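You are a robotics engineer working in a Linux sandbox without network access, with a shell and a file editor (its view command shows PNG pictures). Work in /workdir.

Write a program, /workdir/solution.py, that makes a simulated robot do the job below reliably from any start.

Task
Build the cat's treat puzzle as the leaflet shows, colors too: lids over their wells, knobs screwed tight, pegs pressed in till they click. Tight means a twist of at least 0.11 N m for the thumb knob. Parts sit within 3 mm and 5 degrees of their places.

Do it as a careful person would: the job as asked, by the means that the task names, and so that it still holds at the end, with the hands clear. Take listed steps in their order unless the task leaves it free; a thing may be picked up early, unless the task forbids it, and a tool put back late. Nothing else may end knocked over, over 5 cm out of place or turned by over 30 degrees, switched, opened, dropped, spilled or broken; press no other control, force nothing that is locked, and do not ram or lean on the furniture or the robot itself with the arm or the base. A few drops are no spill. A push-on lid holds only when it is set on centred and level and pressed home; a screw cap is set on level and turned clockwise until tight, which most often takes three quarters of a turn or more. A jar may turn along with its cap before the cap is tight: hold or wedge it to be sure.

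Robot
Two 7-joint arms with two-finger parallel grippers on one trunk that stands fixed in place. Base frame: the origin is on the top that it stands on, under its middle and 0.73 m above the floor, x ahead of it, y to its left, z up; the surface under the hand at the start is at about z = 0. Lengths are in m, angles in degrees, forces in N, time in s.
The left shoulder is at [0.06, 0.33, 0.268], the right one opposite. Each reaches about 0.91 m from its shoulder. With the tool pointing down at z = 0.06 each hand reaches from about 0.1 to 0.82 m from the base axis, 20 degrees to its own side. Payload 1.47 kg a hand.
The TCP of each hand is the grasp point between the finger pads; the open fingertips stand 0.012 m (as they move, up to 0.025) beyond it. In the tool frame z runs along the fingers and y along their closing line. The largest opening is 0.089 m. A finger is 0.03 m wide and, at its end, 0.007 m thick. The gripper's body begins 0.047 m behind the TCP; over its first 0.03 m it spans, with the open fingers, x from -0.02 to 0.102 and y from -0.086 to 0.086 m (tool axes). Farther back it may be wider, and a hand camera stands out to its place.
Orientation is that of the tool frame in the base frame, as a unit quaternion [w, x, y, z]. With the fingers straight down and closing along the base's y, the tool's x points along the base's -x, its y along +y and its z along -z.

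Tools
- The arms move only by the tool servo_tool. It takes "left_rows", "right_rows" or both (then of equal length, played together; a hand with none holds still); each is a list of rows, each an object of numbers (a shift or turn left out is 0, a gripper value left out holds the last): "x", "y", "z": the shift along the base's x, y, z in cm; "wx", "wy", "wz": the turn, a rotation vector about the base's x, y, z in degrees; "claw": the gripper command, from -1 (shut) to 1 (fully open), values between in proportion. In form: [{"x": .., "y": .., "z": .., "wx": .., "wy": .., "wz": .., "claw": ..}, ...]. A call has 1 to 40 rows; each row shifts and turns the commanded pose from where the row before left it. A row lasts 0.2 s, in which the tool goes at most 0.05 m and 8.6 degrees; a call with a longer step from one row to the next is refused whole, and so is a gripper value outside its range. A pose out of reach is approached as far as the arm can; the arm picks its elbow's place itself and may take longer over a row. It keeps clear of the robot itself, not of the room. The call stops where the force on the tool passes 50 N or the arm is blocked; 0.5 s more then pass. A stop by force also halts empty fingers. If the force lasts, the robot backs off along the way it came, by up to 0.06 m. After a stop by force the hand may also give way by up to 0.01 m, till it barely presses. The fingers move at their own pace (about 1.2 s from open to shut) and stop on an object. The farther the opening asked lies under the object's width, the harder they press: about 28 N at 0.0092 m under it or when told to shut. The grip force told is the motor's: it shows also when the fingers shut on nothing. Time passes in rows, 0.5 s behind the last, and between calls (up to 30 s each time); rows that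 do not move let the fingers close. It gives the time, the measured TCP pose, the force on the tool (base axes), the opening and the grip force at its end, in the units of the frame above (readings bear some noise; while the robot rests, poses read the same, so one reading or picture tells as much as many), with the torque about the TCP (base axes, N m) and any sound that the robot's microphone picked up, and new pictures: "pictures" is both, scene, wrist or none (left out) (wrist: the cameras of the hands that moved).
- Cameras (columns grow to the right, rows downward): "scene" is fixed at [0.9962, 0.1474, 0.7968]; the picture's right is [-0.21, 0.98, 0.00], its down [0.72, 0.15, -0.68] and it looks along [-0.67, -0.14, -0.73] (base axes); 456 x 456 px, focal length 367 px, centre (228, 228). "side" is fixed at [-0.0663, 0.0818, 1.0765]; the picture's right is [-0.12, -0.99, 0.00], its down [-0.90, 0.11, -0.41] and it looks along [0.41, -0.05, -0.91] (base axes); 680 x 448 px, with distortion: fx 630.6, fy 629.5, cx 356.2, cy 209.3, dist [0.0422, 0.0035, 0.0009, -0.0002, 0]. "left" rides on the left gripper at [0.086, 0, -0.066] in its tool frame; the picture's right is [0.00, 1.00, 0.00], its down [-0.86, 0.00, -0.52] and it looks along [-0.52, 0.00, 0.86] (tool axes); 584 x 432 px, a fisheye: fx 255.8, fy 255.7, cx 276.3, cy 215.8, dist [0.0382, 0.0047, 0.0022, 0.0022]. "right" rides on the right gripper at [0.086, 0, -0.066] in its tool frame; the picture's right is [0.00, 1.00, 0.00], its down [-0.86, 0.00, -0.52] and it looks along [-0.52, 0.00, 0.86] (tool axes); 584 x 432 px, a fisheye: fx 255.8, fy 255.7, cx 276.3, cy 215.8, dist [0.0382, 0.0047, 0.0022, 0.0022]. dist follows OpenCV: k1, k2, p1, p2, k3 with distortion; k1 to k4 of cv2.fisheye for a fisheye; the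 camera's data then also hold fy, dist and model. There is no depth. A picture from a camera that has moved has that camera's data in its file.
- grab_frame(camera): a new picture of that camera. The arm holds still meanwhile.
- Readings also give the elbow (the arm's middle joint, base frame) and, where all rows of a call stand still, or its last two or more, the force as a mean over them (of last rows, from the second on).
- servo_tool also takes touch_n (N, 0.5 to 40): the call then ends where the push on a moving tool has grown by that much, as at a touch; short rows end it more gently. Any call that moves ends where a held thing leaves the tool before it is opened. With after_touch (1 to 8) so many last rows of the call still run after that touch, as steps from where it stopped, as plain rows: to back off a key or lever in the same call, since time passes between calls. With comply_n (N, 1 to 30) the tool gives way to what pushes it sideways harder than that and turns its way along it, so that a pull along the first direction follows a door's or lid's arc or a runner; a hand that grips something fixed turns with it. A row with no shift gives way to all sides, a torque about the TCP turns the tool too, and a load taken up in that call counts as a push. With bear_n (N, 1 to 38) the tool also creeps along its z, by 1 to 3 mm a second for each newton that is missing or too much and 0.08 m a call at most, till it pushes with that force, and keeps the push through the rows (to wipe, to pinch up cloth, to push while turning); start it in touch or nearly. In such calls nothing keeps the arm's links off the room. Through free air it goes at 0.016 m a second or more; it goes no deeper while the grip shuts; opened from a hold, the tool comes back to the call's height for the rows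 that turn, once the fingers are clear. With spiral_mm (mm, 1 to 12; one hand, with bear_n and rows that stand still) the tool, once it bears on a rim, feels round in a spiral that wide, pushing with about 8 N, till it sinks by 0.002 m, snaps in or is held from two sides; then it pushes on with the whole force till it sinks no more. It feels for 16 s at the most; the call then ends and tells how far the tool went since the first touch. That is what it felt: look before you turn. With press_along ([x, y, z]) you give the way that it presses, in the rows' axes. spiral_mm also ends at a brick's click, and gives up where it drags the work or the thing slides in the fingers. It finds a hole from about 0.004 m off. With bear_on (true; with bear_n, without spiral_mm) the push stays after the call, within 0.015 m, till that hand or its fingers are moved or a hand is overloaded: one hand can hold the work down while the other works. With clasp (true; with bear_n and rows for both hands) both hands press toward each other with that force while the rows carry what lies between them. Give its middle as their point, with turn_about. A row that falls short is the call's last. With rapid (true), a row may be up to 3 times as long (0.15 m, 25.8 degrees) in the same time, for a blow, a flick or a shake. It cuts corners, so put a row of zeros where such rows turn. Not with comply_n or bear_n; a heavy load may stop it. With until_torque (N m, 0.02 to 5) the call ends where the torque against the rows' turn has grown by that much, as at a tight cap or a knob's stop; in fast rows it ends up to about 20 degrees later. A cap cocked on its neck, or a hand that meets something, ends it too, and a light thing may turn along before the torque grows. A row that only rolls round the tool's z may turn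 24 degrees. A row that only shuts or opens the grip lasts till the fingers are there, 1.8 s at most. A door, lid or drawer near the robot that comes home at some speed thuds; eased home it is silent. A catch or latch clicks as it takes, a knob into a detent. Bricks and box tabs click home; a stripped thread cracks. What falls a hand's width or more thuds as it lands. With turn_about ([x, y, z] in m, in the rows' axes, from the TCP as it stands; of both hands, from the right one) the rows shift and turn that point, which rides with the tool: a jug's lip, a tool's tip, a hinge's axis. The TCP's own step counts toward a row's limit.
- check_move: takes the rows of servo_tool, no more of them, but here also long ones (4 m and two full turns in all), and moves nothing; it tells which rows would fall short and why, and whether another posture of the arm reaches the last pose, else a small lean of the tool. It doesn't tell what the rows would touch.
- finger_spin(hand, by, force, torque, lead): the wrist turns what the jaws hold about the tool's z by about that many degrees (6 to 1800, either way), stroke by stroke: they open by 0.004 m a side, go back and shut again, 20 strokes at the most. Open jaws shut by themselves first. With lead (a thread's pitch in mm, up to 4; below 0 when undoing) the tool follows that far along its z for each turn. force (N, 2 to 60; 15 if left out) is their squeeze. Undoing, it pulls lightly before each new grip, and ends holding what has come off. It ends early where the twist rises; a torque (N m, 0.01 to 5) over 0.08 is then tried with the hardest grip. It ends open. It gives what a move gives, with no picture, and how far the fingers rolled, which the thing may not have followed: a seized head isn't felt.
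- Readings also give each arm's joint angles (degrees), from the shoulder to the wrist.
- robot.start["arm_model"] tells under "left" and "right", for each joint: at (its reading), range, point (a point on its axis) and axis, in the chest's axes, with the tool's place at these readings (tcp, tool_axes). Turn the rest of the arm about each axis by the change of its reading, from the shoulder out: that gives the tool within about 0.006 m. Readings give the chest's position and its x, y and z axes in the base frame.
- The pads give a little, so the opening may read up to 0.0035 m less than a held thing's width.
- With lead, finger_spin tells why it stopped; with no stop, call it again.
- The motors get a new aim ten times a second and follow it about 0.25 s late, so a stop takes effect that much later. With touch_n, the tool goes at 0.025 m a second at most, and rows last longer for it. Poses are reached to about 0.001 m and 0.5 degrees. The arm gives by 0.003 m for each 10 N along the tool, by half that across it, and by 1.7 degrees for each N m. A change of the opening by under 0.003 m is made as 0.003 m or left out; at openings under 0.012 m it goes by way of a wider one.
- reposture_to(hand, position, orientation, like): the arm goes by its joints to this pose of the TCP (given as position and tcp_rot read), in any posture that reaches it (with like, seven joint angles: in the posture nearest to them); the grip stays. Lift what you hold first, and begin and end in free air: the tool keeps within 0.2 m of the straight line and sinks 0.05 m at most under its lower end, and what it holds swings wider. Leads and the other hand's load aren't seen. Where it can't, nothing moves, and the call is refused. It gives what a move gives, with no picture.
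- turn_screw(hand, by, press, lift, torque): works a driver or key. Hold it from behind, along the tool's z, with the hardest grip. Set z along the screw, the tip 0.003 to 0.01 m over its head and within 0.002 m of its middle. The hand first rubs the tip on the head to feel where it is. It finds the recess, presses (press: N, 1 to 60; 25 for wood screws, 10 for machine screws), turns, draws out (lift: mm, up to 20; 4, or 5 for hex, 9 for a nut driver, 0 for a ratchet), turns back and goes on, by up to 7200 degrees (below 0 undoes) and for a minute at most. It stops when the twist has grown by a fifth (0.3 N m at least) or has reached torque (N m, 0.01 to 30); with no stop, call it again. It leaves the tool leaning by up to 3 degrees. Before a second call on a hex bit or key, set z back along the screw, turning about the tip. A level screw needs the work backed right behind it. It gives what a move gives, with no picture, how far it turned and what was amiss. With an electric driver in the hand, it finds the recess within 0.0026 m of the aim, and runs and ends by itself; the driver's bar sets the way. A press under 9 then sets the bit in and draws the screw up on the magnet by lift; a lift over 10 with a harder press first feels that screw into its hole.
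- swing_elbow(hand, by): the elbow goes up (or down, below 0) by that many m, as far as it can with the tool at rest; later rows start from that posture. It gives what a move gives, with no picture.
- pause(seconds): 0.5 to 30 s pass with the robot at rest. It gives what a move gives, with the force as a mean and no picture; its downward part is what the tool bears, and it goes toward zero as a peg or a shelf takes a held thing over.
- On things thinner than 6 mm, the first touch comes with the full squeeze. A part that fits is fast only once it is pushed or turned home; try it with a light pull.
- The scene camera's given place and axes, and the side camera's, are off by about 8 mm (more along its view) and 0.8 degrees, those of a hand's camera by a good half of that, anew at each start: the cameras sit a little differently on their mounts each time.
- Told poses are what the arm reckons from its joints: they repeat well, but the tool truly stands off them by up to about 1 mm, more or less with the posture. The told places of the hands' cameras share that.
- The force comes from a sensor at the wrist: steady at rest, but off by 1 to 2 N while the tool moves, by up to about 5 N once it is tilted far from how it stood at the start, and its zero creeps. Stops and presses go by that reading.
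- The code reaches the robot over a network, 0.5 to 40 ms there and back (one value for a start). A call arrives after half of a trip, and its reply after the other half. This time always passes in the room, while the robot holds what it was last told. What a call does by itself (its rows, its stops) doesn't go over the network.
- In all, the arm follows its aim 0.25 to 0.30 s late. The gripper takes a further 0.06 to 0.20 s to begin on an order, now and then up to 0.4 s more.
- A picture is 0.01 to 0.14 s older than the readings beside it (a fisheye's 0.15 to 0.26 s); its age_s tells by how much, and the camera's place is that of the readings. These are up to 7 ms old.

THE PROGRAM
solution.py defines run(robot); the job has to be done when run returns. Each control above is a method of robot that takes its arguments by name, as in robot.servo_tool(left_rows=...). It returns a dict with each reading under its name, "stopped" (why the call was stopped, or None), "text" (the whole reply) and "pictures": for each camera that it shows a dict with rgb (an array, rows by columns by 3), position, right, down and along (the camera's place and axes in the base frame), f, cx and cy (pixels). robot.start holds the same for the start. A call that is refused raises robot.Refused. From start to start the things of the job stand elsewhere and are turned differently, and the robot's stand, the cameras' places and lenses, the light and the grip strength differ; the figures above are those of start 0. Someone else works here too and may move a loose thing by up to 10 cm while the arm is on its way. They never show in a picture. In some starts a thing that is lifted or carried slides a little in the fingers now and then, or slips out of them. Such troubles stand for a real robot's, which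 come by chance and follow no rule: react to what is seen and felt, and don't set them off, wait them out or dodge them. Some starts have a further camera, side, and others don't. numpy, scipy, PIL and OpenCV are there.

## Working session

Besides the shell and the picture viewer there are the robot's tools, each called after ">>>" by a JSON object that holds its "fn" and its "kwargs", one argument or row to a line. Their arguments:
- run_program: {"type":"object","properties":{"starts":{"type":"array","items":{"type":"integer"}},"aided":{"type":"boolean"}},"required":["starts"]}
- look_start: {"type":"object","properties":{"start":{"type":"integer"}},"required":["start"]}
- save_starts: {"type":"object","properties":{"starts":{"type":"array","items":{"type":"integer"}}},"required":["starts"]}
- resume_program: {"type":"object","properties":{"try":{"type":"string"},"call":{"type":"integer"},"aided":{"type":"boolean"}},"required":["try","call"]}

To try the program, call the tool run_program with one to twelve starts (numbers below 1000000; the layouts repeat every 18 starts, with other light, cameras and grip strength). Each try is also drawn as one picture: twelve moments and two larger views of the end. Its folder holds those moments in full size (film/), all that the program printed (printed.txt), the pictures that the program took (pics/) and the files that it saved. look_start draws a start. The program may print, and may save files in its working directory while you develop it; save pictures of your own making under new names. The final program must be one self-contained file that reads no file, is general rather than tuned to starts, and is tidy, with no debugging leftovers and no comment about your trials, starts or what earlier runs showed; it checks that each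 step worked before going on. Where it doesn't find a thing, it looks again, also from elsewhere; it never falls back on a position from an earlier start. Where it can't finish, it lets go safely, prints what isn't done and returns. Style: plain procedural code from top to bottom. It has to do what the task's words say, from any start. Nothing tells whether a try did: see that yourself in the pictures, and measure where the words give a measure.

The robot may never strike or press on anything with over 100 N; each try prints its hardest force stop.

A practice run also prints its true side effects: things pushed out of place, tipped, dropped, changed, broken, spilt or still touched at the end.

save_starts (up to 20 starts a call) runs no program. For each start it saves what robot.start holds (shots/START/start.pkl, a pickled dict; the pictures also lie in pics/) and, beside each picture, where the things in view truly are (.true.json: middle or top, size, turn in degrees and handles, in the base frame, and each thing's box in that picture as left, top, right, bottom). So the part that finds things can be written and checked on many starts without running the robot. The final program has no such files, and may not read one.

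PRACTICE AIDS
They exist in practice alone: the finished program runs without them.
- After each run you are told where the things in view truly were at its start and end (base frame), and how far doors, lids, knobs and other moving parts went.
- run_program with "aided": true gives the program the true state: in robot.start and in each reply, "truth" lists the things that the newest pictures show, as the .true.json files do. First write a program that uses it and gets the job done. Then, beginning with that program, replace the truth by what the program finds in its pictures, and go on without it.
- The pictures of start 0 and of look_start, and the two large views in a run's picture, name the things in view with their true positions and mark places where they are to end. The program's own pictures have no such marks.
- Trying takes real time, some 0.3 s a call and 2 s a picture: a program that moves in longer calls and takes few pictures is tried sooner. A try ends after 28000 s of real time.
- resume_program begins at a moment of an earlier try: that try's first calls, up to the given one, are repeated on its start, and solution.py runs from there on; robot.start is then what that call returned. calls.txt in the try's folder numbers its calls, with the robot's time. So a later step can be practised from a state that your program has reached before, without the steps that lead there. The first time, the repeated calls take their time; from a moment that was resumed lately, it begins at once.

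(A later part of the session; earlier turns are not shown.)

>>> {"fn": "run_program", "kwargs": {
  "starts": [0]
}}

```text
start 0: the program ran to its end; ended at 1583 s after 743 calls; force stops 0; side effects: none; picture: runs/009_start0/film.png
truly, at the start (base frame, m): treat cup middle [0.206, 0.254, 0.028], turned 70.0 degrees; treat cup middle [0.206, 0.095, 0.028], turned -101.0 degrees; treat cup middle [0.253, 0.356, 0.028], turned 134.0 degrees; swivel lid middle [0.554, -0.324, 0.013], turned 61.0 degrees; swivel lid middle [0.361, -0.35, 0.015], turned 167.0 degrees; forked post middle [0.475, 0.35, 0.059], turned -90.0 degrees; forked post middle [0.475, 0.28, 0.059], turned -90.0 degrees; tipping drum middle [0.326, 0.447, 0.045], turned -176.0 degrees; tall peg middle [0.491, -0.097, 0.018], turned 125.0 degrees; short peg middle [0.339, -0.218, 0.018], turned 51.0 degrees; short peg middle [0.429, -0.347, 0.018], turned -114.0 degrees; tall peg middle [0.377, -0.247, 0.018], turned 86.0 degrees; thumb knob middle [0.22, -0.133, 0.019], turned 33.0 degrees; thumb knob middle [0.213, -0.246, 0.019], turned 65.0 degrees; puzzle base middle [0.365, 0.05, 0.033], turned -90.0 degrees; treat puzzle leaflet middle [0.657, 0.05, 0.133], turned -90.0 degrees
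truly, at the end (base frame, m): treat cup middle [0.301, 0.151, 0.039], turned 100.0 degrees; treat cup middle [0.3, 0.069, 0.039], turned -120.0 degrees; treat cup middle [0.3, -0.01, 0.039], turned 88.0 degrees; swivel lid middle [0.366, 0.05, 0.04], turned -90.0 degrees; swivel lid middle [0.366, 0.147, 0.04], turned -91.0 degrees; forked post middle [0.432, 0.161, 0.07], turned 90.0 degrees; forked post middle [0.431, 0.081, 0.07], turned -90.0 degrees; tipping drum middle [0.382, 0.31, 0.045], turned 91.0 degrees; tall peg middle [0.367, -0.072, 0.06], turned 40.0 degrees; short peg middle [0.402, -0.031, 0.051], turned 13.0 degrees; short peg middle [0.434, -0.071, 0.047], turned 98.0 degrees; tall peg middle [0.435, 0.008, 0.059], turned 135.0 degrees; thumb knob middle [0.366, 0.171, 0.061], turned 137.0 degrees; thumb knob middle [0.261, -0.25, 0.019], turned 69.0 degrees; red shorts middle [0.304, -0.529, 0.034], its own corners (two of the hem, then the upper outer ends) [[0.258, -0.519, 0.001], [0.267, -0.648, 0.001], [0.371, -0.647, 0.005], [0.397, -0.499, 0.002]], the middle of its top edge [0.324, -0.605, 0.001], 18% lying open; address label middle [0.24, 0.56, 0.077], turned -90.0 degrees
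Not done: knob
Not done: drum
```

```bash
cd /workdir/runs/009_start0; wc log.txt; grep -v "best_grasp\|shoot" log.txt | cut -c1-330 | head -150
```

```text
  1226  18197 116690 log.txt
   0    0.0 > survey ()
  59   88.0   FOUND <teal lid [ 0.3597 -0.348   0.0149] tilt2.3 yaw-13.1> 0.78
  59   88.0   FOUND <teal lid [ 0.5538 -0.323   0.0122] tilt15.2 yaw-119.6> 0.78
  59   88.0   FOUND <white knob [ 0.2121 -0.2444  0.0189] tilt0.4 yaw-4.5> 0.77
  59   88.0   FOUND <white knob [ 0.2196 -0.1316  0.019 ] tilt1.9 yaw3.7> 0.72
  59   88.0   FOUND <red cup [0.2046 0.2551 0.027 ] tilt1.0 yaw30.1> 0.59
  59   88.0   FOUND <yellow cup [0.2045 0.0964 0.0278] tilt1.9 yaw17.1> 0.67
  59   88.0   FOUND <blue cup [0.252  0.3574 0.0289] tilt1.0 yaw14.8> 0.53
  59   88.0   FOUND <orange short peg [ 0.3382 -0.217   0.0182] tilt89.4 yaw-128.1> 0.8
  59   88.0   FOUND <orange short peg [ 0.4282 -0.3455  0.0181] tilt87.8 yaw-114.1> 0.67
  59   88.0   FOUND <green tall peg [ 0.4908 -0.0955  0.0179] tilt90.0 yaw-55.3> 0.81
  59   88.0   FOUND <green tall peg [ 0.3762 -0.2456  0.0171] tilt90.7 yaw86.0> 0.76
  59   88.0   FOUND <brown post [0.4739 0.2815 0.0587] tilt0.2 yaw89.1> 0.59
  59   88.0   FOUND <brown post [0.4746 0.3511 0.0588] tilt1.0 yaw88.5> 0.53
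  59   88.0   FOUND <white drum [0.3252 0.4487 0.0449] tilt0.8 yaw4.3> 0.64
  59   88.0 < survey True cpu17.7 
  59   88.0 > read_leaflet (right)
  62  106.1 < read_leaflet ((red,yellow,blue),(tall peg,short peg,short peg,tall peg)) cpu0.2 
  62  106.1 > build (<step lid teal [0.002 0.082 0.   ]>)
  62  106.1   > pick (right,<teal lid [ 0.3597 -0.348   0.0149] tilt2.3 yaw-13.1>,<step lid teal [0.002 0.082 0.   ]>,<build w0.042 c0.24 room6.7 op0.054>)
  65  111.2     fit <genexpr> [0.8] moved [-0.1 -0.4 -0.3] [-2.5  0.1 -0.3]
  65  111.2     confirmed True <teal lid [ 0.3596 -0.3484  0.0146] tilt0.5 yaw-13.4>
  68  116.3     fit <genexpr> [0.72 0.73] moved [-0.1  0.2  0.3] [ 0.5 -0.2 -0.1]
  68  116.3     confirmed True <teal lid [ 0.3595 -0.3482  0.0149] tilt0.7 yaw-13.5>
  68  116.3     > close_on (right,<teal lid [ 0.3595 -0.3482  0.0149] tilt0.7 yaw-13.5>,<build w0.042 c0.11 room5.7 op0.054>)
  70  120.4       * servo_tool right {'touch_n': 4} [ 0.3464 -0.3455  0.0345] F [-0.2  0.  -0.1] w 0.054 right joints allow a turn about the tool's z of: [160.0, -230.0]
  71  122.3       * servo_tool right {} [ 0.3464 -0.3454  0.0347] F [-0.2 -0.2  0. ] w 0.0416 right joints allow a turn about the tool's z of: [160.0, -230.0]
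  71  122.3     < close_on True cpu0.0 grip [-2.9032  0.     25.8612] axis [ 0.0021  0.0063 -1.    ] x [ 1.     -0.0009  0.0021]
  72  123.9   < pick <build w0.042 c0.11 room5.7 op0.054> cpu0.5 
  72  123.9   > set_in (right,<step lid teal [0.002 0.082 0.   ]>)
  72  123.9     > line_up (right,<step lid teal [0.002 0.082 0.   ]>)
  75  131.3       fit measure_grip [0.56] moved [-0.2 -1.4 -0. ] [-0.3  0.1  0.6]
  75  131.3       measure_grip True grip [-4.331  -0.082  25.8041] axis [ 0.0069  0.0072 -1.    ] x [ 0.9999 -0.0113  0.0068]
  75  131.3       measure_base True [0.3639 0.0511 0.0331] [ 0.01 -0.06 -0.16]
  78  133.7     < line_up [[0.3661 0.1372 0.059 ] tilt0.6 yaw-90.8] cpu0.2 
  78  133.7     > lower_in (right,[[0.3661 0.1372 0.059 ] tilt0.6 yaw-90.8],10)
  79  136.7       * servo_tool right {'touch_n': 4} [0.3661 0.1372 0.0594] F [-0.2  0.1  0.4] w 0.0416 right joints allow a turn about the tool's z of: [240.0, -180.0] / stopped in row 11 (right hand): TOUCH
  79  136.7     < lower_in None cpu0.0 
  80  137.8     * servo_tool right {} [0.3661 0.1371 0.0592] F [-0.3  0.   0. ] w 0.05 right joints allow a turn about the tool's z of: [240.0, -180.0]
  83  140.6     measure_base True [0.3643 0.0512 0.0329] [ 0.01 -0.06 -0.19]
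  83  140.6     fit set_in [0.84] moved [ 0.1 -0.   0. ] [-0.9  0.2 -0.4]
  83  140.6   < set_in True cpu0.3 
  83  140.6 < build True cpu0.9 
  83  140.6 > build (<step lid teal [ 0.002 -0.015  0.   ]>)
  83  140.6   > pick (right,<teal lid [ 0.5538 -0.323   0.0122] tilt15.2 yaw-119.6>,<step lid teal [ 0.002 -0.015  0.   ]>,<build w0.042 c0.48 room6.1 op0.054>)
  86  145.8     fit <genexpr> [0.68] moved [ 0.  -1.4 -0.7] [ 0.5 -0.6  0.3]
  86  145.8     confirmed True <teal lid [ 0.5538 -0.3243  0.0115] tilt14.6 yaw-119.3>
  89  149.4     fit <genexpr> [0.64 0.65] moved [-0.2  1.6  1.7] [2.2 0.1 0.5]
  89  149.4     confirmed True <teal lid [ 0.5536 -0.3228  0.0132] tilt14.8 yaw-118.7>
  89  149.4     > close_on (right,<teal lid [ 0.5536 -0.3228  0.0132] tilt14.8 yaw-118.7>,<build w0.042 c0.23 room5.9 op0.054>)
  91  153.3       * servo_tool right {'touch_n': 4} [ 0.5637 -0.3128  0.0328] F [-0.1  0.  -0.1] w 0.054 right joints allow a turn about the tool's z of: [270.0, -150.0]
  92  154.7       * servo_tool right {} [ 0.5638 -0.3128  0.0331] F [ 0.1 -0.1  0.2] w 0.0416 right joints allow a turn about the tool's z of: [270.0, -150.0]
  92  154.7     < close_on True cpu0.0 grip [ 4.3329  0.     27.5029] axis [-0.0013 -0.0015 -1.    ] x [-1.     -0.0037  0.0013]
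  93  156.2   < pick <build w0.042 c0.23 room5.9 op0.054> cpu0.5 
  93  156.2   > set_in (right,<step lid teal [ 0.002 -0.015  0.   ]>)
  93  156.2     > line_up (right,<step lid teal [ 0.002 -0.015  0.   ]>)
  96  164.8       fit measure_grip [0.32] moved [-0.2 -1.  -0.9] [ 1.6  0.  -0.9]
  96  164.8       fit measure_grip [0.24] moved [0.  0.1 0.4] [-2.8  0.1 -0.8]
  96  164.8       fit measure_grip [0.26] moved [0.  3.2 0.8] [ 9.8  0.2 -3.2]
  96  164.8       fit measure_grip [0.21] moved [-0.2  0.3 -0.3] [-3.2 -0.1  3.6]
  96  164.8       fit measure_grip [0.21] moved [-0.   3.6  1.1] [-0.1 -0.   1.3]
  96  164.8       fit measure_grip [0.16] moved [-0.1  2.   0.4] [ 1.6 -0.2 -2.4]
  96  164.8       fit measure_grip [0.11] moved [ 0.1 -3.3 -0.2] [2.1 0.  3.4]
  96  164.8       measure_grip True grip [ 5.1588  0.422  28.8324] axis [ 0.0269 -0.0013 -0.9996] x [-0.9994 -0.0201 -0.0269]
  96  164.8       measure_base True [0.3639 0.0511 0.0332] [ 0.01 -0.06 -0.16]
  98  166.6     < line_up [[0.3661 0.042  0.0619] tilt1.5 yaw91.0] cpu0.2 
  98  166.6     > lower_in (right,[[0.3661 0.042  0.0619] tilt1.5 yaw91.0],10)
  99  169.4       * servo_tool right {'touch_n': 4} [0.3665 0.0421 0.0628] F [-0.7  0.   0.3] w 0.0413 right joints allow a turn about the tool's z of: [70.0, -350.0] / stopped in row 11 (right hand): TOUCH
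  99  169.4     < lower_in None cpu0.0 
 100  170.4     * servo_tool right {} [0.3665 0.042  0.0627] F [-0.3  0.  -0.1] w 0.05 right joints allow a turn about the tool's z of: [70.0, -350.0]
 103  173.3     measure_base True [0.364  0.0512 0.0331] [ 0.01 -0.06 -0.16]
 103  173.3     fit set_in [0.18] moved [ 0.7 -1.2  2.1] [-0.8  0.3  0.1]
 103  173.3   < set_in True cpu0.3 
 103  173.3 < build True cpu0.9 
 103  173.3 > build (<step knob white [0.002 0.122 0.012]>)
 103  173.3   > pick (right,<white knob [ 0.2196 -0.1316  0.019 ] tilt1.9 yaw3.7>,<step knob white [0.002 0.122 0.012]>,<build w0.028 c0.31 room8.0 op0.040>)
 106  180.7     fit <genexpr> [0.66] moved [-1.2 -0.1 -0.7] [-2.1  2.   1.5]
 106  180.7     confirmed True <white knob [ 0.2184 -0.1316  0.0183] tilt1.2 yaw5.2>
 109  184.0     fit <genexpr> [0.68 0.66] moved [-0.4 -0.1 -0.5] [-2.5 -0.2  2.4]
 109  184.0     confirmed True <white knob [ 0.218  -0.1317  0.0178] tilt3.7 yaw7.6>
 109  184.0     > close_on (right,<white knob [ 0.218  -0.1317  0.0178] tilt3.7 yaw7.6>,<build w0.028 c0.13 room6.2 op0.040>)
 111  188.9       * servo_tool right {'touch_n': 4} [ 0.2182 -0.131   0.0377] F [-0.1  0.3  0. ] w 0.0405 right joints allow a turn about the tool's z of: [70.0, -330.0]
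 112  190.3       * servo_tool right {} [ 0.2182 -0.1308  0.0378] F [0.1 0.2 0.2] w 0.0284 right joints allow a turn about the tool's z of: [70.0, -330.0]
 112  190.3     < close_on True cpu0.0 grip [-0.4914  0.     29.9479] axis [ 0.0028  0.0015 -1.    ] x [ 0.4974 -0.8675  0.0001]
 113  191.8   < pick <build w0.028 c0.13 room6.2 op0.040> cpu0.6 
 113  191.8   > set_in (right,<step knob white [0.002 0.122 0.012]>)
 113  191.8     > line_up (right,<step knob white [0.002 0.122 0.012]>)
 116  198.1       fit measure_grip [0.36] moved [-0.   0.8  0.2] [0.3 0.1 0.3]
 116  198.1       fit measure_grip [0.3] moved [-0.2  4.8  2. ] [ 2.7 -0.  -0.5]
 116  198.1       fit measure_grip [0.16] moved [ 0.  -2.3 -0.6] [ 2.4  0.  -0.8]
 116  198.1       fit measure_grip [0.35] moved [-0.1 -4.3 -1.1] [-4.   0.  -0.9]
 116  198.1       fit measure_grip [0.17] moved [ 0.  -0.3  0.1] [-0.3 -0.   0.2]
 116  198.1       fit measure_grip [0.14] moved [ 0.   1.6 -0. ] [-2.2  0.  -0.4]
 116  198.1       fit measure_grip [0.27] moved [-0.1 -3.8 -1.1] [ 3.1 -0.  -1. ]
 116  198.1       measure_grip True grip [-1.375   0.018  29.7178] axis [ 0.0078  0.     -1.    ] x [ 0.4934 -0.8698  0.0038]
 116  198.1       measure_base True [0.3636 0.0513 0.033 ] [ 0.01 -0.06 -0.16]
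 119  200.6     < line_up [[0.3659 0.1722 0.0747] tilt0.4 yaw89.4] cpu0.3 
 119  200.6     > lower_in (right,[[0.3659 0.1722 0.0747] tilt0.4 yaw89.4],10)
 120  202.0       * servo_tool right {'touch_n': 4} [0.3657 0.1726 0.0829] F [ 1.   1.7 -2.7] w 0.0281 right joints allow a turn about the tool's z of: [60.0, -350.0] / stopped in row 4 (right hand): TOUCH
 121  210.8       * servo_tool right {'bear_n': 10, 'spiral_mm': 4, 'press_along': [0, 0, -1]} [0.3647 0.1725 0.0827] F [ 0.3 -0.1  0.1] w 0.0281 right joints allow a turn about the tool's z of: [60.0, -360.0] / the right tool went since the first touch: [-0.0017, -0.0005, -0.0001] / stopped in row 5 (right hand): it sank and be
 121  210.8     < lower_in None cpu0.0 
 122  271.7     * finger_spin right {'hand': 'right', 'by': 1800, 'lead': 1.25, 'torque': 0.16} [0.365  0.1734 0.08  ] F [-0.3  0.2  0. ] w 0.0421 fingers rolled: 940.0 / strokes: 6
 123  272.6     * servo_tool right {} [0.365  0.1733 0.08  ] F [-0.4  0.   0. ] w 0.0359 right joints allow a turn about the tool's z of: [10.0, -360.0]
 126  275.4     measure_base True [0.3638 0.0509 0.033 ] [ 0.01 -0.06  0.02]
 126  275.4     fit set_in [0.57] moved [1.3 1.4 3.3] [-6.1  2.1 -0.9]
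 126  275.4   < set_in True cpu0.5 
 126  275.4 < build True cpu4.4 
 126  275.4 > build (<step knob white [0.002 0.025 0.012]>)
 126  275.4   > pick (right,<white knob [ 0.2121 -0.2444  0.0189] tilt0.4 yaw-4.5>,<step knob white [0.002 0.025 0.012]>,<move w0.028 c1.97 room8.6 op0.040>)
 129  284.5     fit <genexpr> [0.61] moved [-1.2 -0.3 -0.8] [-0.4 -2.5 -1.2]
 129  284.5     confirmed True <white knob [ 0.2109 -0.2448  0.018 ] tilt2.1 yaw-5.7>
 132  290.7     fit <genexpr> [0.59 0.62] moved [ 0.7 -0.   0.5] [ 0.6 -0.7 -6.6]
 132  290.7     confirmed True <white knob [ 0.2115 -0.2448  0.0186] tilt2.8 yaw-12.3>
 132  290.7     > close_on (right,<white knob [ 0.2115 -0.2448  0.0186] tilt2.8 yaw-12.3>,<move w0.028 c1.91 room8.4 op0.040>)
 134  295.6       * servo_tool right {'touch_n': 4} [ 0.2171 -0.24    0.0421] F [-0.2  0.1 -0.2] w 0.04 right joints allow a turn about the tool's z of: [160.0, -230.0]
 135  297.0       * servo_tool right {} [ 0.2172 -0.2399  0.0422] F [-0.3  0.2  0. ] w 0.0281 right joints allow a turn about the tool's z of: [160.0, -230.0]
 135  297.0     < close_on True cpu0.0 grip [ 3.4803 -0.     34.1507] axis [-0.3413  0.0033 -0.9399] x [ 0.6615  0.7113 -0.2377]
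 136  298.5   < pick <move w0.028 c1.91 room8.4 op0.040> cpu3.7 
 136  298.5   > put_down (right)
 138  302.4     * servo_tool right {'touch_n': 4} [ 0.2664 -0.2436  0.0423] F [-0.2  0.1 -0.4] w 0.0281 right joints allow a turn about the tool's z of: [170.0, -220.0] / stopped in row 6 (right hand): TOUCH
 139  303.3     * servo_tool right {} [ 0.2659 -0.2426  0.0422] F [-0.4 -0.1 -0.3] w 0.0359 right joints allow a turn about the tool's z of: [170.0, -220.0]
 140  305.1   < put_down None cpu0.6 
 140  305.1   > pick (right,<white knob [ 0.2594 -0.2481  0.019 ] tilt0.3 yaw-12.3>,<step knob white [0.002 0.025 0.012]>,<move w0.028 c1.79 room8.8 op0.040>)
 143  311.8     fit <genexpr> [0.66] moved [ 0.7 -1.2 -0.6] [ 5.4 -1.8 -6.8]
 143  311.8     confirmed True <white knob [ 0.2601 -0.2493  0.0184] tilt5.9 yaw-19.1>
 146  318.4     fit <genexpr> [0.66 0.61] moved [-0.   0.7  0.5] [-0.7 -0.7  1.1]
 146  318.4     confirmed True <white knob [ 0.2601 -0.2486  0.0189] tilt5.6 yaw-18.0>
 146  318.4     > close_on (right,<white knob [ 0.2601 -0.2486  0.0189] tilt5.6 yaw-18.0>,<move w0.028 c1.78 room9.4 op0.040>)
 149  323.5       * servo_tool right {'touch_n': 4} [ 0.2649 -0.2447  0.0422] F [-0.1  0.2  0.1] w 0.04 right joints allow a turn about the tool's z of: [180.0, -210.0]
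 150  324.6       * servo_tool right {} [ 0.2649 -0.2446  0.0422] F [-0.3  0.3  0.1] w 0.0281 right joints allow a turn about the tool's z of: [180.0, -210.0]
 150  324.6     < close_on True cpu0.0 grip [ 3.4111  0.     33.4725] axis [-0.347  -0.0028 -0.9378] x [ 0.4691  0.8654 -0.1761]
 151  326.2   < pick <move w0.028 c1.78 room9.4 op0.040> cpu3.5 
 151  326.2   > put_down (right)
 153  329.6     * servo_tool right {'touch_n': 4} [ 0.2651 -0.2426  0.0426] F [-0.2 -0.1 -0.1] w 0.0275 right joints allow a turn about the tool's z of: [180.0, -220.0] / stopped in row 5 (right hand): TOUCH
 154  330.5     * servo_tool right {} [ 0.2652 -0.2425  0.0426] F [ 0.   0.1 -0.3] w 0.0356 right joints allow a turn about the tool's z of: [180.0, -220.0]
 155  332.3   < put_down None cpu0.6 
 155  332.3   > pick (right,<white knob [ 0.2589 -0.2482  0.02  ] tilt0.3 yaw-18.0>,<step knob white [0.002 0.025 0.012]>,<move w0.028 c1.79 room9.8 op0.040>)
 158  338.6     fit <genexpr> [0.61] moved [ 1.2 -0.7 -1.7] [-0.9 -1.1 -0.3]
 158  338.6     confirmed True <white knob [ 0.2601 -0.2489  0.0183] tilt1.7 yaw-18.3>
 161  344.5     fit <genexpr> [0.62 0.62] moved [ 0.4 -0.   0.6] [-0.9 -1.2  8.7]
 161  344.5     confirmed True <white knob [ 0.2605 -0.2489  0.0189] tilt3.2 yaw-9.6>
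 161  344.5     > close_on (right,<white knob [ 0.2605 -0.2489  0.0189] tilt3.2 yaw-9.6>,<move w0.028 c1.78 room9.1 op0.040>)
 165  350.9       * servo_tool right {'touch_n': 4} [ 0.2677 -0.25    0.0415] F [-0.5 -0.1 -0.2] w 0.0397 right joints allow a turn about the tool's z of: [150.0, -250.0]
 166  352.2       * servo_tool right {} [ 0.2675 -0.2502  0.0413] F [ 0.  -0.2  0. ] w 0.0273 right joints allow a turn about the tool's z of: [150.0, -250.0]
 166  352.2     < close_on True cpu0.0 grip [ 3.1361 -0.     32.8432] axis [-0.3408  0.0011 -0.9401] x [ 0.9401 -0.0004 -0.3408]
 167  353.8   < pick <move w0.028 c1.78 room9.1 op0.040> cpu3.3 
 167  353.8   > put_down (right)
 169  357.2     * servo_tool right {'touch_n': 4} [ 0.2666 -0.249   0.0411] F [-0.2  0.1 -0.2] w 0.0273 right joints allow a turn about the tool's z of: [150.0, -250.0] / stopped in row 6 (right hand): TOUCH
 170  358.6     * servo_tool right {} [ 0.2665 -0.2491  0.0411] F [-0.2  0.1 -0.1] w 0.0365 right joints allow a turn about the tool's z of: [150.0, -250.0]
 171  360.2   < put_down None cpu0.6 
```

View /workdir/runs/009_start0/film.png

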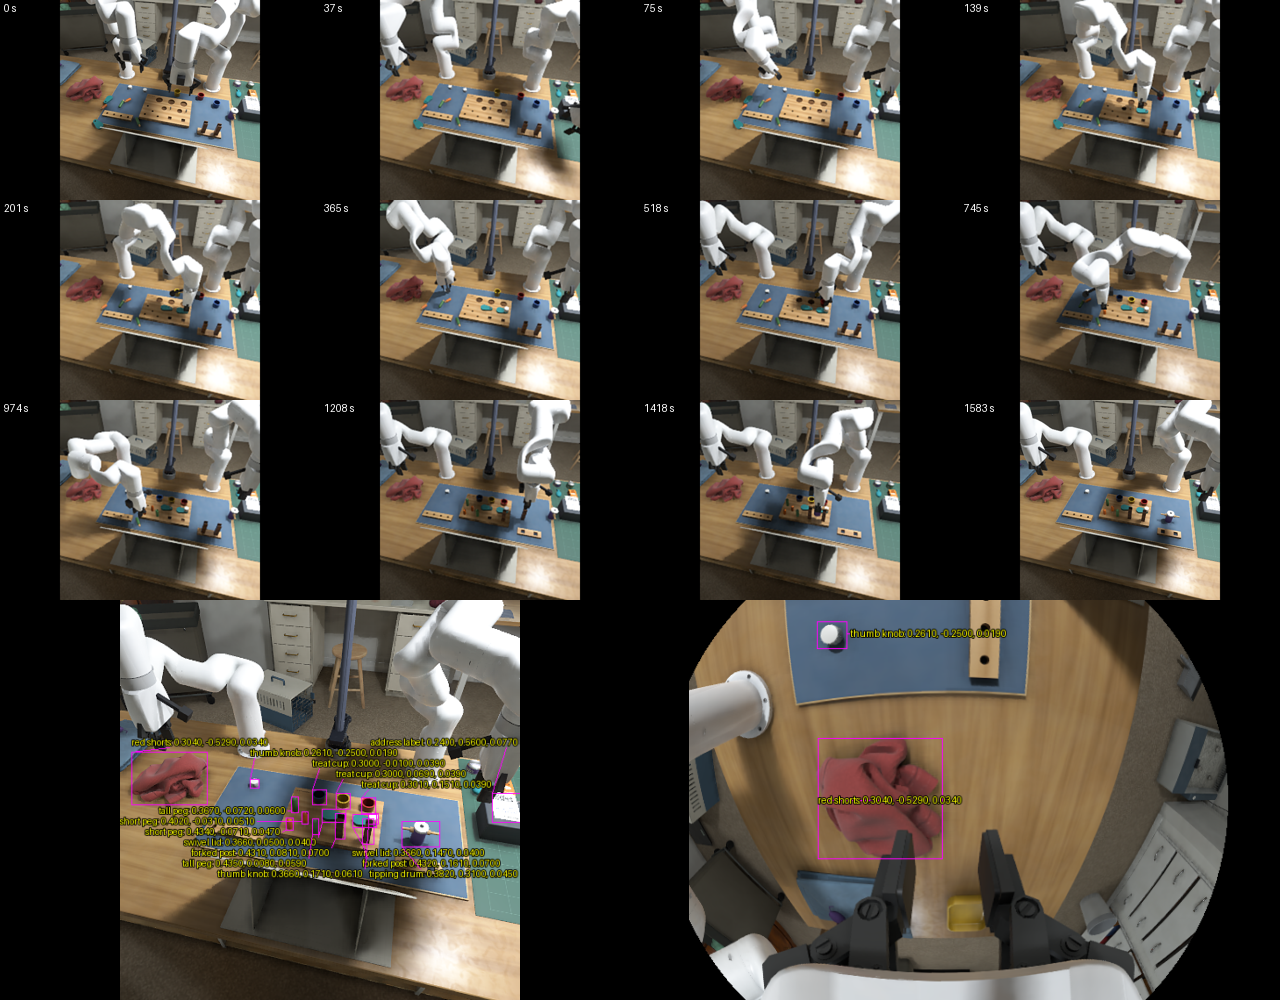

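```bash
cd /workdir/w; ls -la . src; wc -l src/*.py; cat src/00_head.py src/05_kinds.py
```

```text
.:
total 191600
drwxr-xr-x 3 agent agent     4096 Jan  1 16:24 .
drwxr-xr-x 7 agent agent     4096 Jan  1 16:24 ..
-rw-r--r-- 1 agent agent      606 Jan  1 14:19 a.py
-rw-r--r-- 1 agent agent      429 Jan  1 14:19 b.py
-rw-r--r-- 1 agent agent     2881 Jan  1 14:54 ba.py
-rw-r--r-- 1 agent agent     1628 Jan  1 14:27 base.py
-rw-r--r-- 1 agent agent      293 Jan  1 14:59 cal0.pkl
-rw-r--r-- 1 agent agent 29558061 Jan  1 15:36 data0.pkl
-rw-r--r-- 1 agent agent 28800234 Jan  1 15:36 data12.pkl
-rw-r--r-- 1 agent agent 29558061 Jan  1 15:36 data5.pkl
-rw-r--r-- 1 agent agent     1876 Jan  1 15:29 dev_collect.py
-rw-r--r-- 1 agent agent     2079 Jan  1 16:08 dev_e1.py
-rw-r--r-- 1 agent agent      661 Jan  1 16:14 dev_e2.py
-rw-r--r-- 1 agent agent     4206 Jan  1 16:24 dev_log.py
-rw-r--r-- 1 agent agent     1284 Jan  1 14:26 geo.py
-rw-r--r-- 1 agent agent     1104 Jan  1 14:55 kin.py
-rw-r--r-- 1 agent agent     3773 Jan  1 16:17 lib.py
-rwxr-xr-x 1 agent agent      121 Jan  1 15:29 mk.sh
-rw-r--r-- 1 agent agent      576 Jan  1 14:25 mont.py
-rw-r--r-- 1 agent agent      314 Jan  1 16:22 o1
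-rw-r--r-- 1 agent agent      286 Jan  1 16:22 o2
-rw-r--r-- 1 agent agent     4038 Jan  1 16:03 shapefit.py
drwxr-xr-x 2 agent agent     4096 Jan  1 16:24 src
-rw-r--r-- 1 agent agent     1004 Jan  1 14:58 t1.py
-rw-r--r-- 1 agent agent      490 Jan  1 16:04 t10.py
-rw-r--r-- 1 agent agent      609 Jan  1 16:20 t11.py
-rw-r--r-- 1 agent agent      758 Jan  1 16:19 t12.py
-rw-r--r-- 1 agent agent      677 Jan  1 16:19 t13.py
-rw-r--r-- 1 agent agent     1913 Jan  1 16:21 t14.py
-rw-r--r-- 1 agent agent      567 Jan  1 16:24 t15.py
-rw-r--r-- 1 agent agent     1446 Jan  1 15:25 t2.py
-rw-r--r-- 1 agent agent      479 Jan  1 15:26 t3.py
-rw-r--r-- 1 agent agent      458 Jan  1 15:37 t4.py
-rw-r--r-- 1 agent agent      601 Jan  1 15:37 t5.py
-rw-r--r-- 1 agent agent      797 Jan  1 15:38 t6.py
-rw-r--r-- 1 agent agent     3159 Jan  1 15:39 t7.py
-rw-r--r-- 1 agent agent      631 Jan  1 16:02 t8.py
-rw-r--r-- 1 agent agent      795 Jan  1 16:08 t9.py
-rw-r--r-- 1 agent agent  2012059 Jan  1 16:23 v.png
-rw-r--r-- 1 agent agent  2005985 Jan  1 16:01 v0.png
-rw-r--r-- 1 agent agent  1851200 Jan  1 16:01 v12.png
-rw-r--r-- 1 agent agent  1511950 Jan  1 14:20 v2.png
-rw-r--r-- 1 agent agent  2120353 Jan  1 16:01 v5.png
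-rw-r--r-- 1 agent agent  2075231 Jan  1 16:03 v_cup.png
-rw-r--r-- 1 agent agent  1142880 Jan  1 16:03 v_drum.png
-rw-r--r-- 1 agent agent  1735146 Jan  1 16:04 v_knob.png
-rw-r--r-- 1 agent agent  1193894 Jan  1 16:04 v_lid.png
-rw-r--r-- 1 agent agent  2186798 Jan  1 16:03 v_post.png
-rw-r--r-- 1 agent agent 90258176 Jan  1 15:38 vs.pkl

src:
total 108
drwxr-xr-x 2 agent agent  4096 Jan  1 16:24 .
drwxr-xr-x 3 agent agent  4096 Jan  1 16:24 ..
-rw-r--r-- 1 agent agent  5890 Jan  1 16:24 00_head.py
-rw-r--r-- 1 agent agent  5458 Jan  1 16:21 05_kinds.py
-rw-r--r-- 1 agent agent  5630 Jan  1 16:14 10_arm.py
-rw-r--r-- 1 agent agent  9875 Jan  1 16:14 20_cam.py
-rw-r--r-- 1 agent agent 10899 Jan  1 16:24 30_scene.py
-rw-r--r-- 1 agent agent 10812 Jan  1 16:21 40_parts.py
-rw-r--r-- 1 agent agent  9105 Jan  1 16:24 45_find.py
-rw-r--r-- 1 agent agent  3153 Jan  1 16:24 50_leaflet.py
-rw-r--r-- 1 agent agent 14535 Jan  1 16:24 60_grasp.py
-rw-r--r-- 1 agent agent  4677 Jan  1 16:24 70_build.py
  166 src/00_head.py
   88 src/05_kinds.py
  144 src/10_arm.py
  207 src/20_cam.py
  240 src/30_scene.py
  194 src/40_parts.py
  188 src/45_find.py
   53 src/50_leaflet.py
  296 src/60_grasp.py
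  121 src/70_build.py
 1697 total
"""Builds the cat's treat puzzle in the order of its leaflet.

The hand cameras are calibrated on the holes of the puzzle base. Each part is then found by its
colour, measured by fitting its shape to two pictures, gripped where the hand is clear, measured
again between the fingers, set in by touch and checked. Pegs lie on their sides, so one hand picks
them up and passes them head first to the other, which presses them in.

Lengths are in m and angles in degrees. A pose is a pair (position, rotation matrix).
"""
import functools
import itertools

import cv2
import numpy as np
from scipy.optimize import least_squares
from scipy.spatial.transform import Rotation

HANDS = ("left", "right")
OTHER = {"left": "right", "right": "left"}
SIDE = {"left": 1.0, "right": -1.0}
UP = np.array([0.0, 0.0, 1.0])
DOWN = np.diag([-1.0, 1.0, -1.0])
FULL_OPENING = 0.0888
CAMERA_IN_TOOL = np.array([0.086, 0.0, -0.066])
CAMERA_AXIS = np.array([-0.518, 0.0, 0.855])

# The puzzle base, about the middle of its top: x away from the robot, y to the left.
BASE_THICKNESS = 0.024
RIM_HEIGHT = 0.001
STUD_HEIGHT = 0.025
WELL_DEPTH = 0.018
SOCKET_DEPTH = 0.018
SOCKETS = [(0.068, 0.112), (0.068, 0.032)]
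PEG_HOLES = [(0.072, -0.040), (0.072, -0.120), (0.040, -0.080), (0.005, -0.120)]
LID_WELLS = [(0.002, 0.082), (0.002, -0.015)]
STUDS = [(0.002, 0.122), (0.002, 0.025)]
CUP_WELLS = [(-0.062, 0.100), (-0.062, 0.020), (-0.062, -0.060)]
BASE = (np.array([0.100, 0.150]),
        [(xy, 0.0103, "square") for xy in SOCKETS] + [(xy, 0.0062, "round") for xy in PEG_HOLES]
        + [(xy, 0.0158, "round") for xy in LID_WELLS] + [(xy, 0.0216, "round") for xy in CUP_WELLS])

# The project board and what belongs to it, about the middle of its mat.
MAT_HALF = np.array([0.185, 0.400])
MAT_THICKNESS = 0.009
RACK = (np.array([0.020, 0.0925]), [((0.0, y), 0.0066, "round") for y in (-0.0675, -0.0225, 0.0225, 0.0675)])
RACK_TOP = np.array([0.115, -0.2825, 0.016])
STAND_HALF = np.array([0.020, 0.065])
STAND_TOP = np.array([0.115, 0.265, 0.016])
LEAFLET_FOOT = np.array([0.2, 0.0, -0.008])
LEAFLET_LEAN = 29.6
TALLEST_LOOSE = 0.105
PLAN_MIDDLE = np.array([0.0, -0.10, 0.045])
PLAN_SCALE = 0.348

LEAST_SCORE = 0.3
LEAST_EDGES = 40
LEAST_ROOM = 0.0015
FLOOR_CREDIT = 0.004
STAND_OFF = 0.06
HOVER = 0.012
TOUCH = 4
KNOB_TORQUE = 0.16
ATTEMPTS = 6

state = {}


# ---------------------------------------------------------------- geometry

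def unit(v):
    return v / (np.linalg.norm(v, axis=-1, keepdims=True) + 1e-12)


def turn(*degrees):
    """The rotation matrix of a rotation vector."""
    return cv2.Rodrigues(np.radians(np.array(degrees, float).ravel()))[0]


def turn_between(first, second):
    """The rotation vector that takes one orientation to another."""
    return np.degrees(Rotation.from_matrix(second @ first.T).as_rotvec())


def heading(v):
    return np.degrees(np.arctan2(v[1], v[0]))


def tilt_of(axis):
    return np.degrees(np.arccos(np.clip(axis[2], -1, 1)))


def wrapped(angle, period=360.0):
    return (angle + period / 2) % period - period / 2


def pointing(yaw, pitch=0.0):
    """Fingers down, turned by yaw; a positive pitch lowers the camera's side of the hand."""
    return turn(0, 0, yaw) @ turn(0, -pitch, 0) @ DOWN


def placed(pose, points):
    return np.asarray(points) @ pose[1].T + pose[0]


def chained(outer, inner):
    return placed(outer, inner[0]), outer[1] @ inner[1]


def inverse(pose):
    return -pose[1].T @ pose[0], pose[1].T


def shifted(pose, by):
    return pose[0] + by, pose[1]


def nudged(pose, change):
    """The pose shifted by change[:3] and turned about its own origin by change[3:] (radians)."""
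    return pose[0] + change[:3], cv2.Rodrigues(np.array(change[3:6], float))[0] @ pose[1]


def ring(radius, z=0.0, count=36, centre=(0.0, 0.0)):
    t = np.arange(count) * 2 * np.pi / count
    return np.c_[centre[0] + radius * np.cos(t), centre[1] + radius * np.sin(t), np.full(count, z)]


def box_points(low, high, spacing):
    """Points on the faces of a box."""
    axes = [np.linspace(min(a, b), max(a, b), 2 + int(abs(b - a) / spacing)) for a, b in zip(low, high)]
    grid = np.stack(np.meshgrid(*axes, indexing="ij"), -1)
    outer = np.ones(grid.shape[:3], bool)
    outer[1:-1, 1:-1, 1:-1] = False
    return grid[outer]


def lathe(*profile):
    """Points of a round body about z, from pairs of radius and height."""
    return np.vstack([ring(radius, z) for radius, z in profile])


def rod(radius, start, end, z):
    """Points of a round bar along x."""
    return lathe((radius, start), (radius, end))[:, [2, 0, 1]] + [0, 0, z]


def fingertip(opening):
    """How far the fingertips stand beyond the TCP."""
    return 0.025 - 0.0547 + np.sqrt(0.0547 ** 2 - ((opening - 0.018) / 2) ** 2)


def hand_boxes(opening):
    """The gripper as boxes (low corner, high corner) in the tool frame; the fingers come first."""
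    tip, inner, outer = fingertip(opening), opening / 2, 0.053 + 0.39 * opening
    middle = (inner + 0.02 + outer) / 2
    finger = [((-0.015, inner, tip - 0.045), (0.015, inner + 0.007, tip)),
              ((-0.008, inner + 0.007, tip - 0.045), (0.008, inner + 0.014, tip - 0.011)),
              ((-0.016, inner + 0.001, tip - 0.065), (0.016, inner + 0.020, tip - 0.037)),
              ((-0.009, inner + 0.020, -0.075), (0.009, middle, tip - 0.048)),
              ((-0.009, middle, -0.080), (0.009, outer, tip - 0.062))]
    boxes = [(np.array(low) * [1, s, 1], np.array(high) * [1, s, 1]) for low, high in finger for s in (1, -1)]
    body = [((-0.027, -0.056, -0.100), (0.027, 0.056, -0.045)), ((-0.040, -0.053, -0.200), (0.040, 0.053, -0.100)),
            ((-0.060, -0.025, -0.122), (-0.030, 0.025, -0.080)), ((0.072, -0.017, -0.100), (0.110, 0.017, -0.050)),
            ((-0.050, -0.050, -0.295), (0.050, 0.050, -0.200))]
    return boxes + [(np.array(low), np.array(high)) for low, high in body]


# ---------------------------------------------------------------- the parts
# A part's frame has its origin under the part and z up as it is built in.
#   colours: one for each part of the kind        area: about what a camera sees of that colour
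#   pieces:  convex, each with its colour (None: the part's own)
#   holes:   rims (middle, radius) round a dark inside
#   solids:  (middle, half sizes, round) for tests of clearance and sight
#   rests:   the ways it can lie, the usual one first, each with the yaws to try
#   turns:   the yaws that leave it the same      alike: turns of it that look nearly the same
#   holds:   grasps from above: (yaws, the point between the fingertips, width, cost)
#   waists:  where along it the fingers of a hand that passes it on may sit

TENON = 0.012
LID_HOLE = 0.040
FORK_FLOOR = 0.085
AXLE_HEIGHT = 0.050
AXLE_RADIUS = 0.004
GLOSSY = ("red", "yellow", "wood")
UPRIGHT, ON_SIDE, ON_HEAD = np.eye(3), turn(90, 0, 0), turn(180, 0, 0)
ALL_ROUND, HALF_ROUND = range(0, 360, 15), range(0, 180, 15)


def peg_kind(length, colour, waists):
    head = [(0.002 + 0.007 * np.cos(a), length - 0.007 + 0.007 * np.sin(a)) for a in np.radians([0, 22, 45, 68, 90])]
    return {"colours": [colour] * 2, "area": 0.018 * (length - TENON), "height": length, "width": 0.018,
            "pieces": [(None, lathe((0.009, TENON), *head)),
                       ("wood", lathe((0.005, 0), (0.006, 0.0015), (0.006, TENON)))],
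            "holes": [],
            "solids": [((0, 0, (length + TENON) / 2 - 0.001), (0.009, 0.009, (length - TENON) / 2 - 0.001), True),
                       ((0, 0, length / 2), (0.006, 0.006, length / 2), True)],
            "rests": [(ON_SIDE, ALL_ROUND), (UPRIGHT, [0])], "turns": ALL_ROUND, "alike": [],
            "holds": [(ALL_ROUND, (0, 0, length - 0.020), 0.018, 0)], "waists": waists}


KINDS = {
    "lid": {
        "colours": ["teal"] * 2, "area": 0.0024, "height": 0.012, "width": 0.042,
        "pieces": [(None, np.vstack([ring(radius, z, 48, (x, 0)) for radius, x in ((0.0209, 0), (0.0129, LID_HOLE))
                                     for z in (0, 0.012)]))],
        "holes": [((LID_HOLE, 0, 0.012), 0.0048)],
        "solids": [((share * LID_HOLE, 0, 0.006), (0.021 - share * 0.008,) * 2 + (0.006,), True)
                   for share in np.linspace(0, 1, 4)],
        "rests": [(UPRIGHT, ALL_ROUND)], "turns": [0], "alike": [],
        "holds": [([0, 180], (0.004, 0, 0.002), 0.042, 0), ([0, 180], (-0.008, 0, 0.002), 0.042, 0.3),
                  ([90, 270], (0.016, 0, 0.002), 0.074, 0.2)], "waists": []},
    "knob": {
        "colours": ["white"] * 2, "area": 0.0008, "height": 0.020, "width": 0.028,
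        "pieces": [(None, lathe((0.014, 0), (0.014, 0.018), (0.0134, 0.020)))],
        "holes": [],
        "solids": [((0, 0, 0.010), (0.014, 0.014, 0.010), True)],
        "rests": [(UPRIGHT, [0])], "turns": ALL_ROUND, "alike": [],
        "holds": [(ALL_ROUND, (0, 0, 0.005), 0.028, 0)], "waists": []},
    "cup": {
        "colours": ["red", "yellow", "blue"], "area": 0.0019, "height": 0.038, "width": 0.042,
        "pieces": [(None, lathe((0.0209, 0), (0.0209, 0.036))), (None, lathe((0.0222, 0.0375), (0.0222, 0.0378)))],
        "holes": [((0, 0, 0.0378), 0.0171)],
        "solids": [((0, 0, 0.019), (0.021, 0.021, 0.019), True)],
        "rests": [(UPRIGHT, [0]), (ON_SIDE, ALL_ROUND)], "turns": ALL_ROUND, "alike": [],
        "holds": [(ALL_ROUND, (0, 0, 0.023), 0.042, 0)], "waists": [0.004]},
    "short peg": peg_kind(0.050, "orange", [0.012, 0.008]),
    "tall peg": peg_kind(0.067, "green", [0.028, 0.020, 0.012]),
    "post": {
        "colours": ["brown"] * 2, "area": 0.0015, "height": 0.100, "width": 0.020,
        "pieces": [(None, box_points((-0.01, -0.01, 0), (0.01, 0.01, FORK_FLOOR), 1))]
        + [(None, box_points((-0.01, s * 0.0053, FORK_FLOOR), (0.01, s * 0.01, 0.100), 1)) for s in (1, -1)],
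        "holes": [],
        "solids": [((0, 0, FORK_FLOOR / 2), (0.01, 0.01, FORK_FLOOR / 2), False)]
        + [((0, s * 0.0077, 0.0925), (0.01, 0.0023, 0.0075), False) for s in (1, -1)],
        "rests": [(UPRIGHT, HALF_ROUND), (ON_SIDE, ALL_ROUND), (turn(0, 90, 0), ALL_ROUND)],
        "turns": [0, 180], "alike": [turn(0, 0, 90)],
        "holds": [([0, 90, 180, 270], (0, 0, 0.066), 0.020, 0)], "waists": [0.045, 0.030]},
    "drum": {
        "colours": ["white"], "area": 0.0015, "height": 0.0705, "width": 0.042,
        "pieces": [(None, lathe((0.0208, 0.062), (0.0208, 0.0705))), ("purple", lathe((0.0198, 0), (0.0198, 0.062)))]
        + [("wood", rod(AXLE_RADIUS, s * 0.0286, s * 0.053, AXLE_HEIGHT)) for s in (1, -1)]
        + [("wood", rod(0.008, s * 0.020, s * 0.0286, AXLE_HEIGHT)) for s in (1, -1)],
        "holes": [((0, 0, 0.0705), 0.0054)],
        "solids": [((0, 0, 0.031), (0.020, 0.020, 0.031), True), ((0, 0, 0.0662), (0.021, 0.021, 0.0043), True),
                   ((0, 0, AXLE_HEIGHT), (0.053, 0.003, 0.003), False)],
        "rests": [(UPRIGHT, HALF_ROUND), (ON_SIDE, ALL_ROUND)], "turns": [0, 180],
        "alike": [turn(0, 0, yaw) for yaw in range(20, 180, 20)],
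        "holds": [([0, 180], (0, 0, 0.046), 0.042, 0), ([20, 160, 200, 340], (0, 0, 0.046), 0.042, 0.2)],
        "waists": [0.022]},
}
for shape in KINDS.values():
    shape["outline"] = np.vstack([points[::1 + len(points) // 40] for _, points in shape["pieces"]])
    shape["middle"] = (shape["outline"].min(0) + shape["outline"].max(0)) / 2
```

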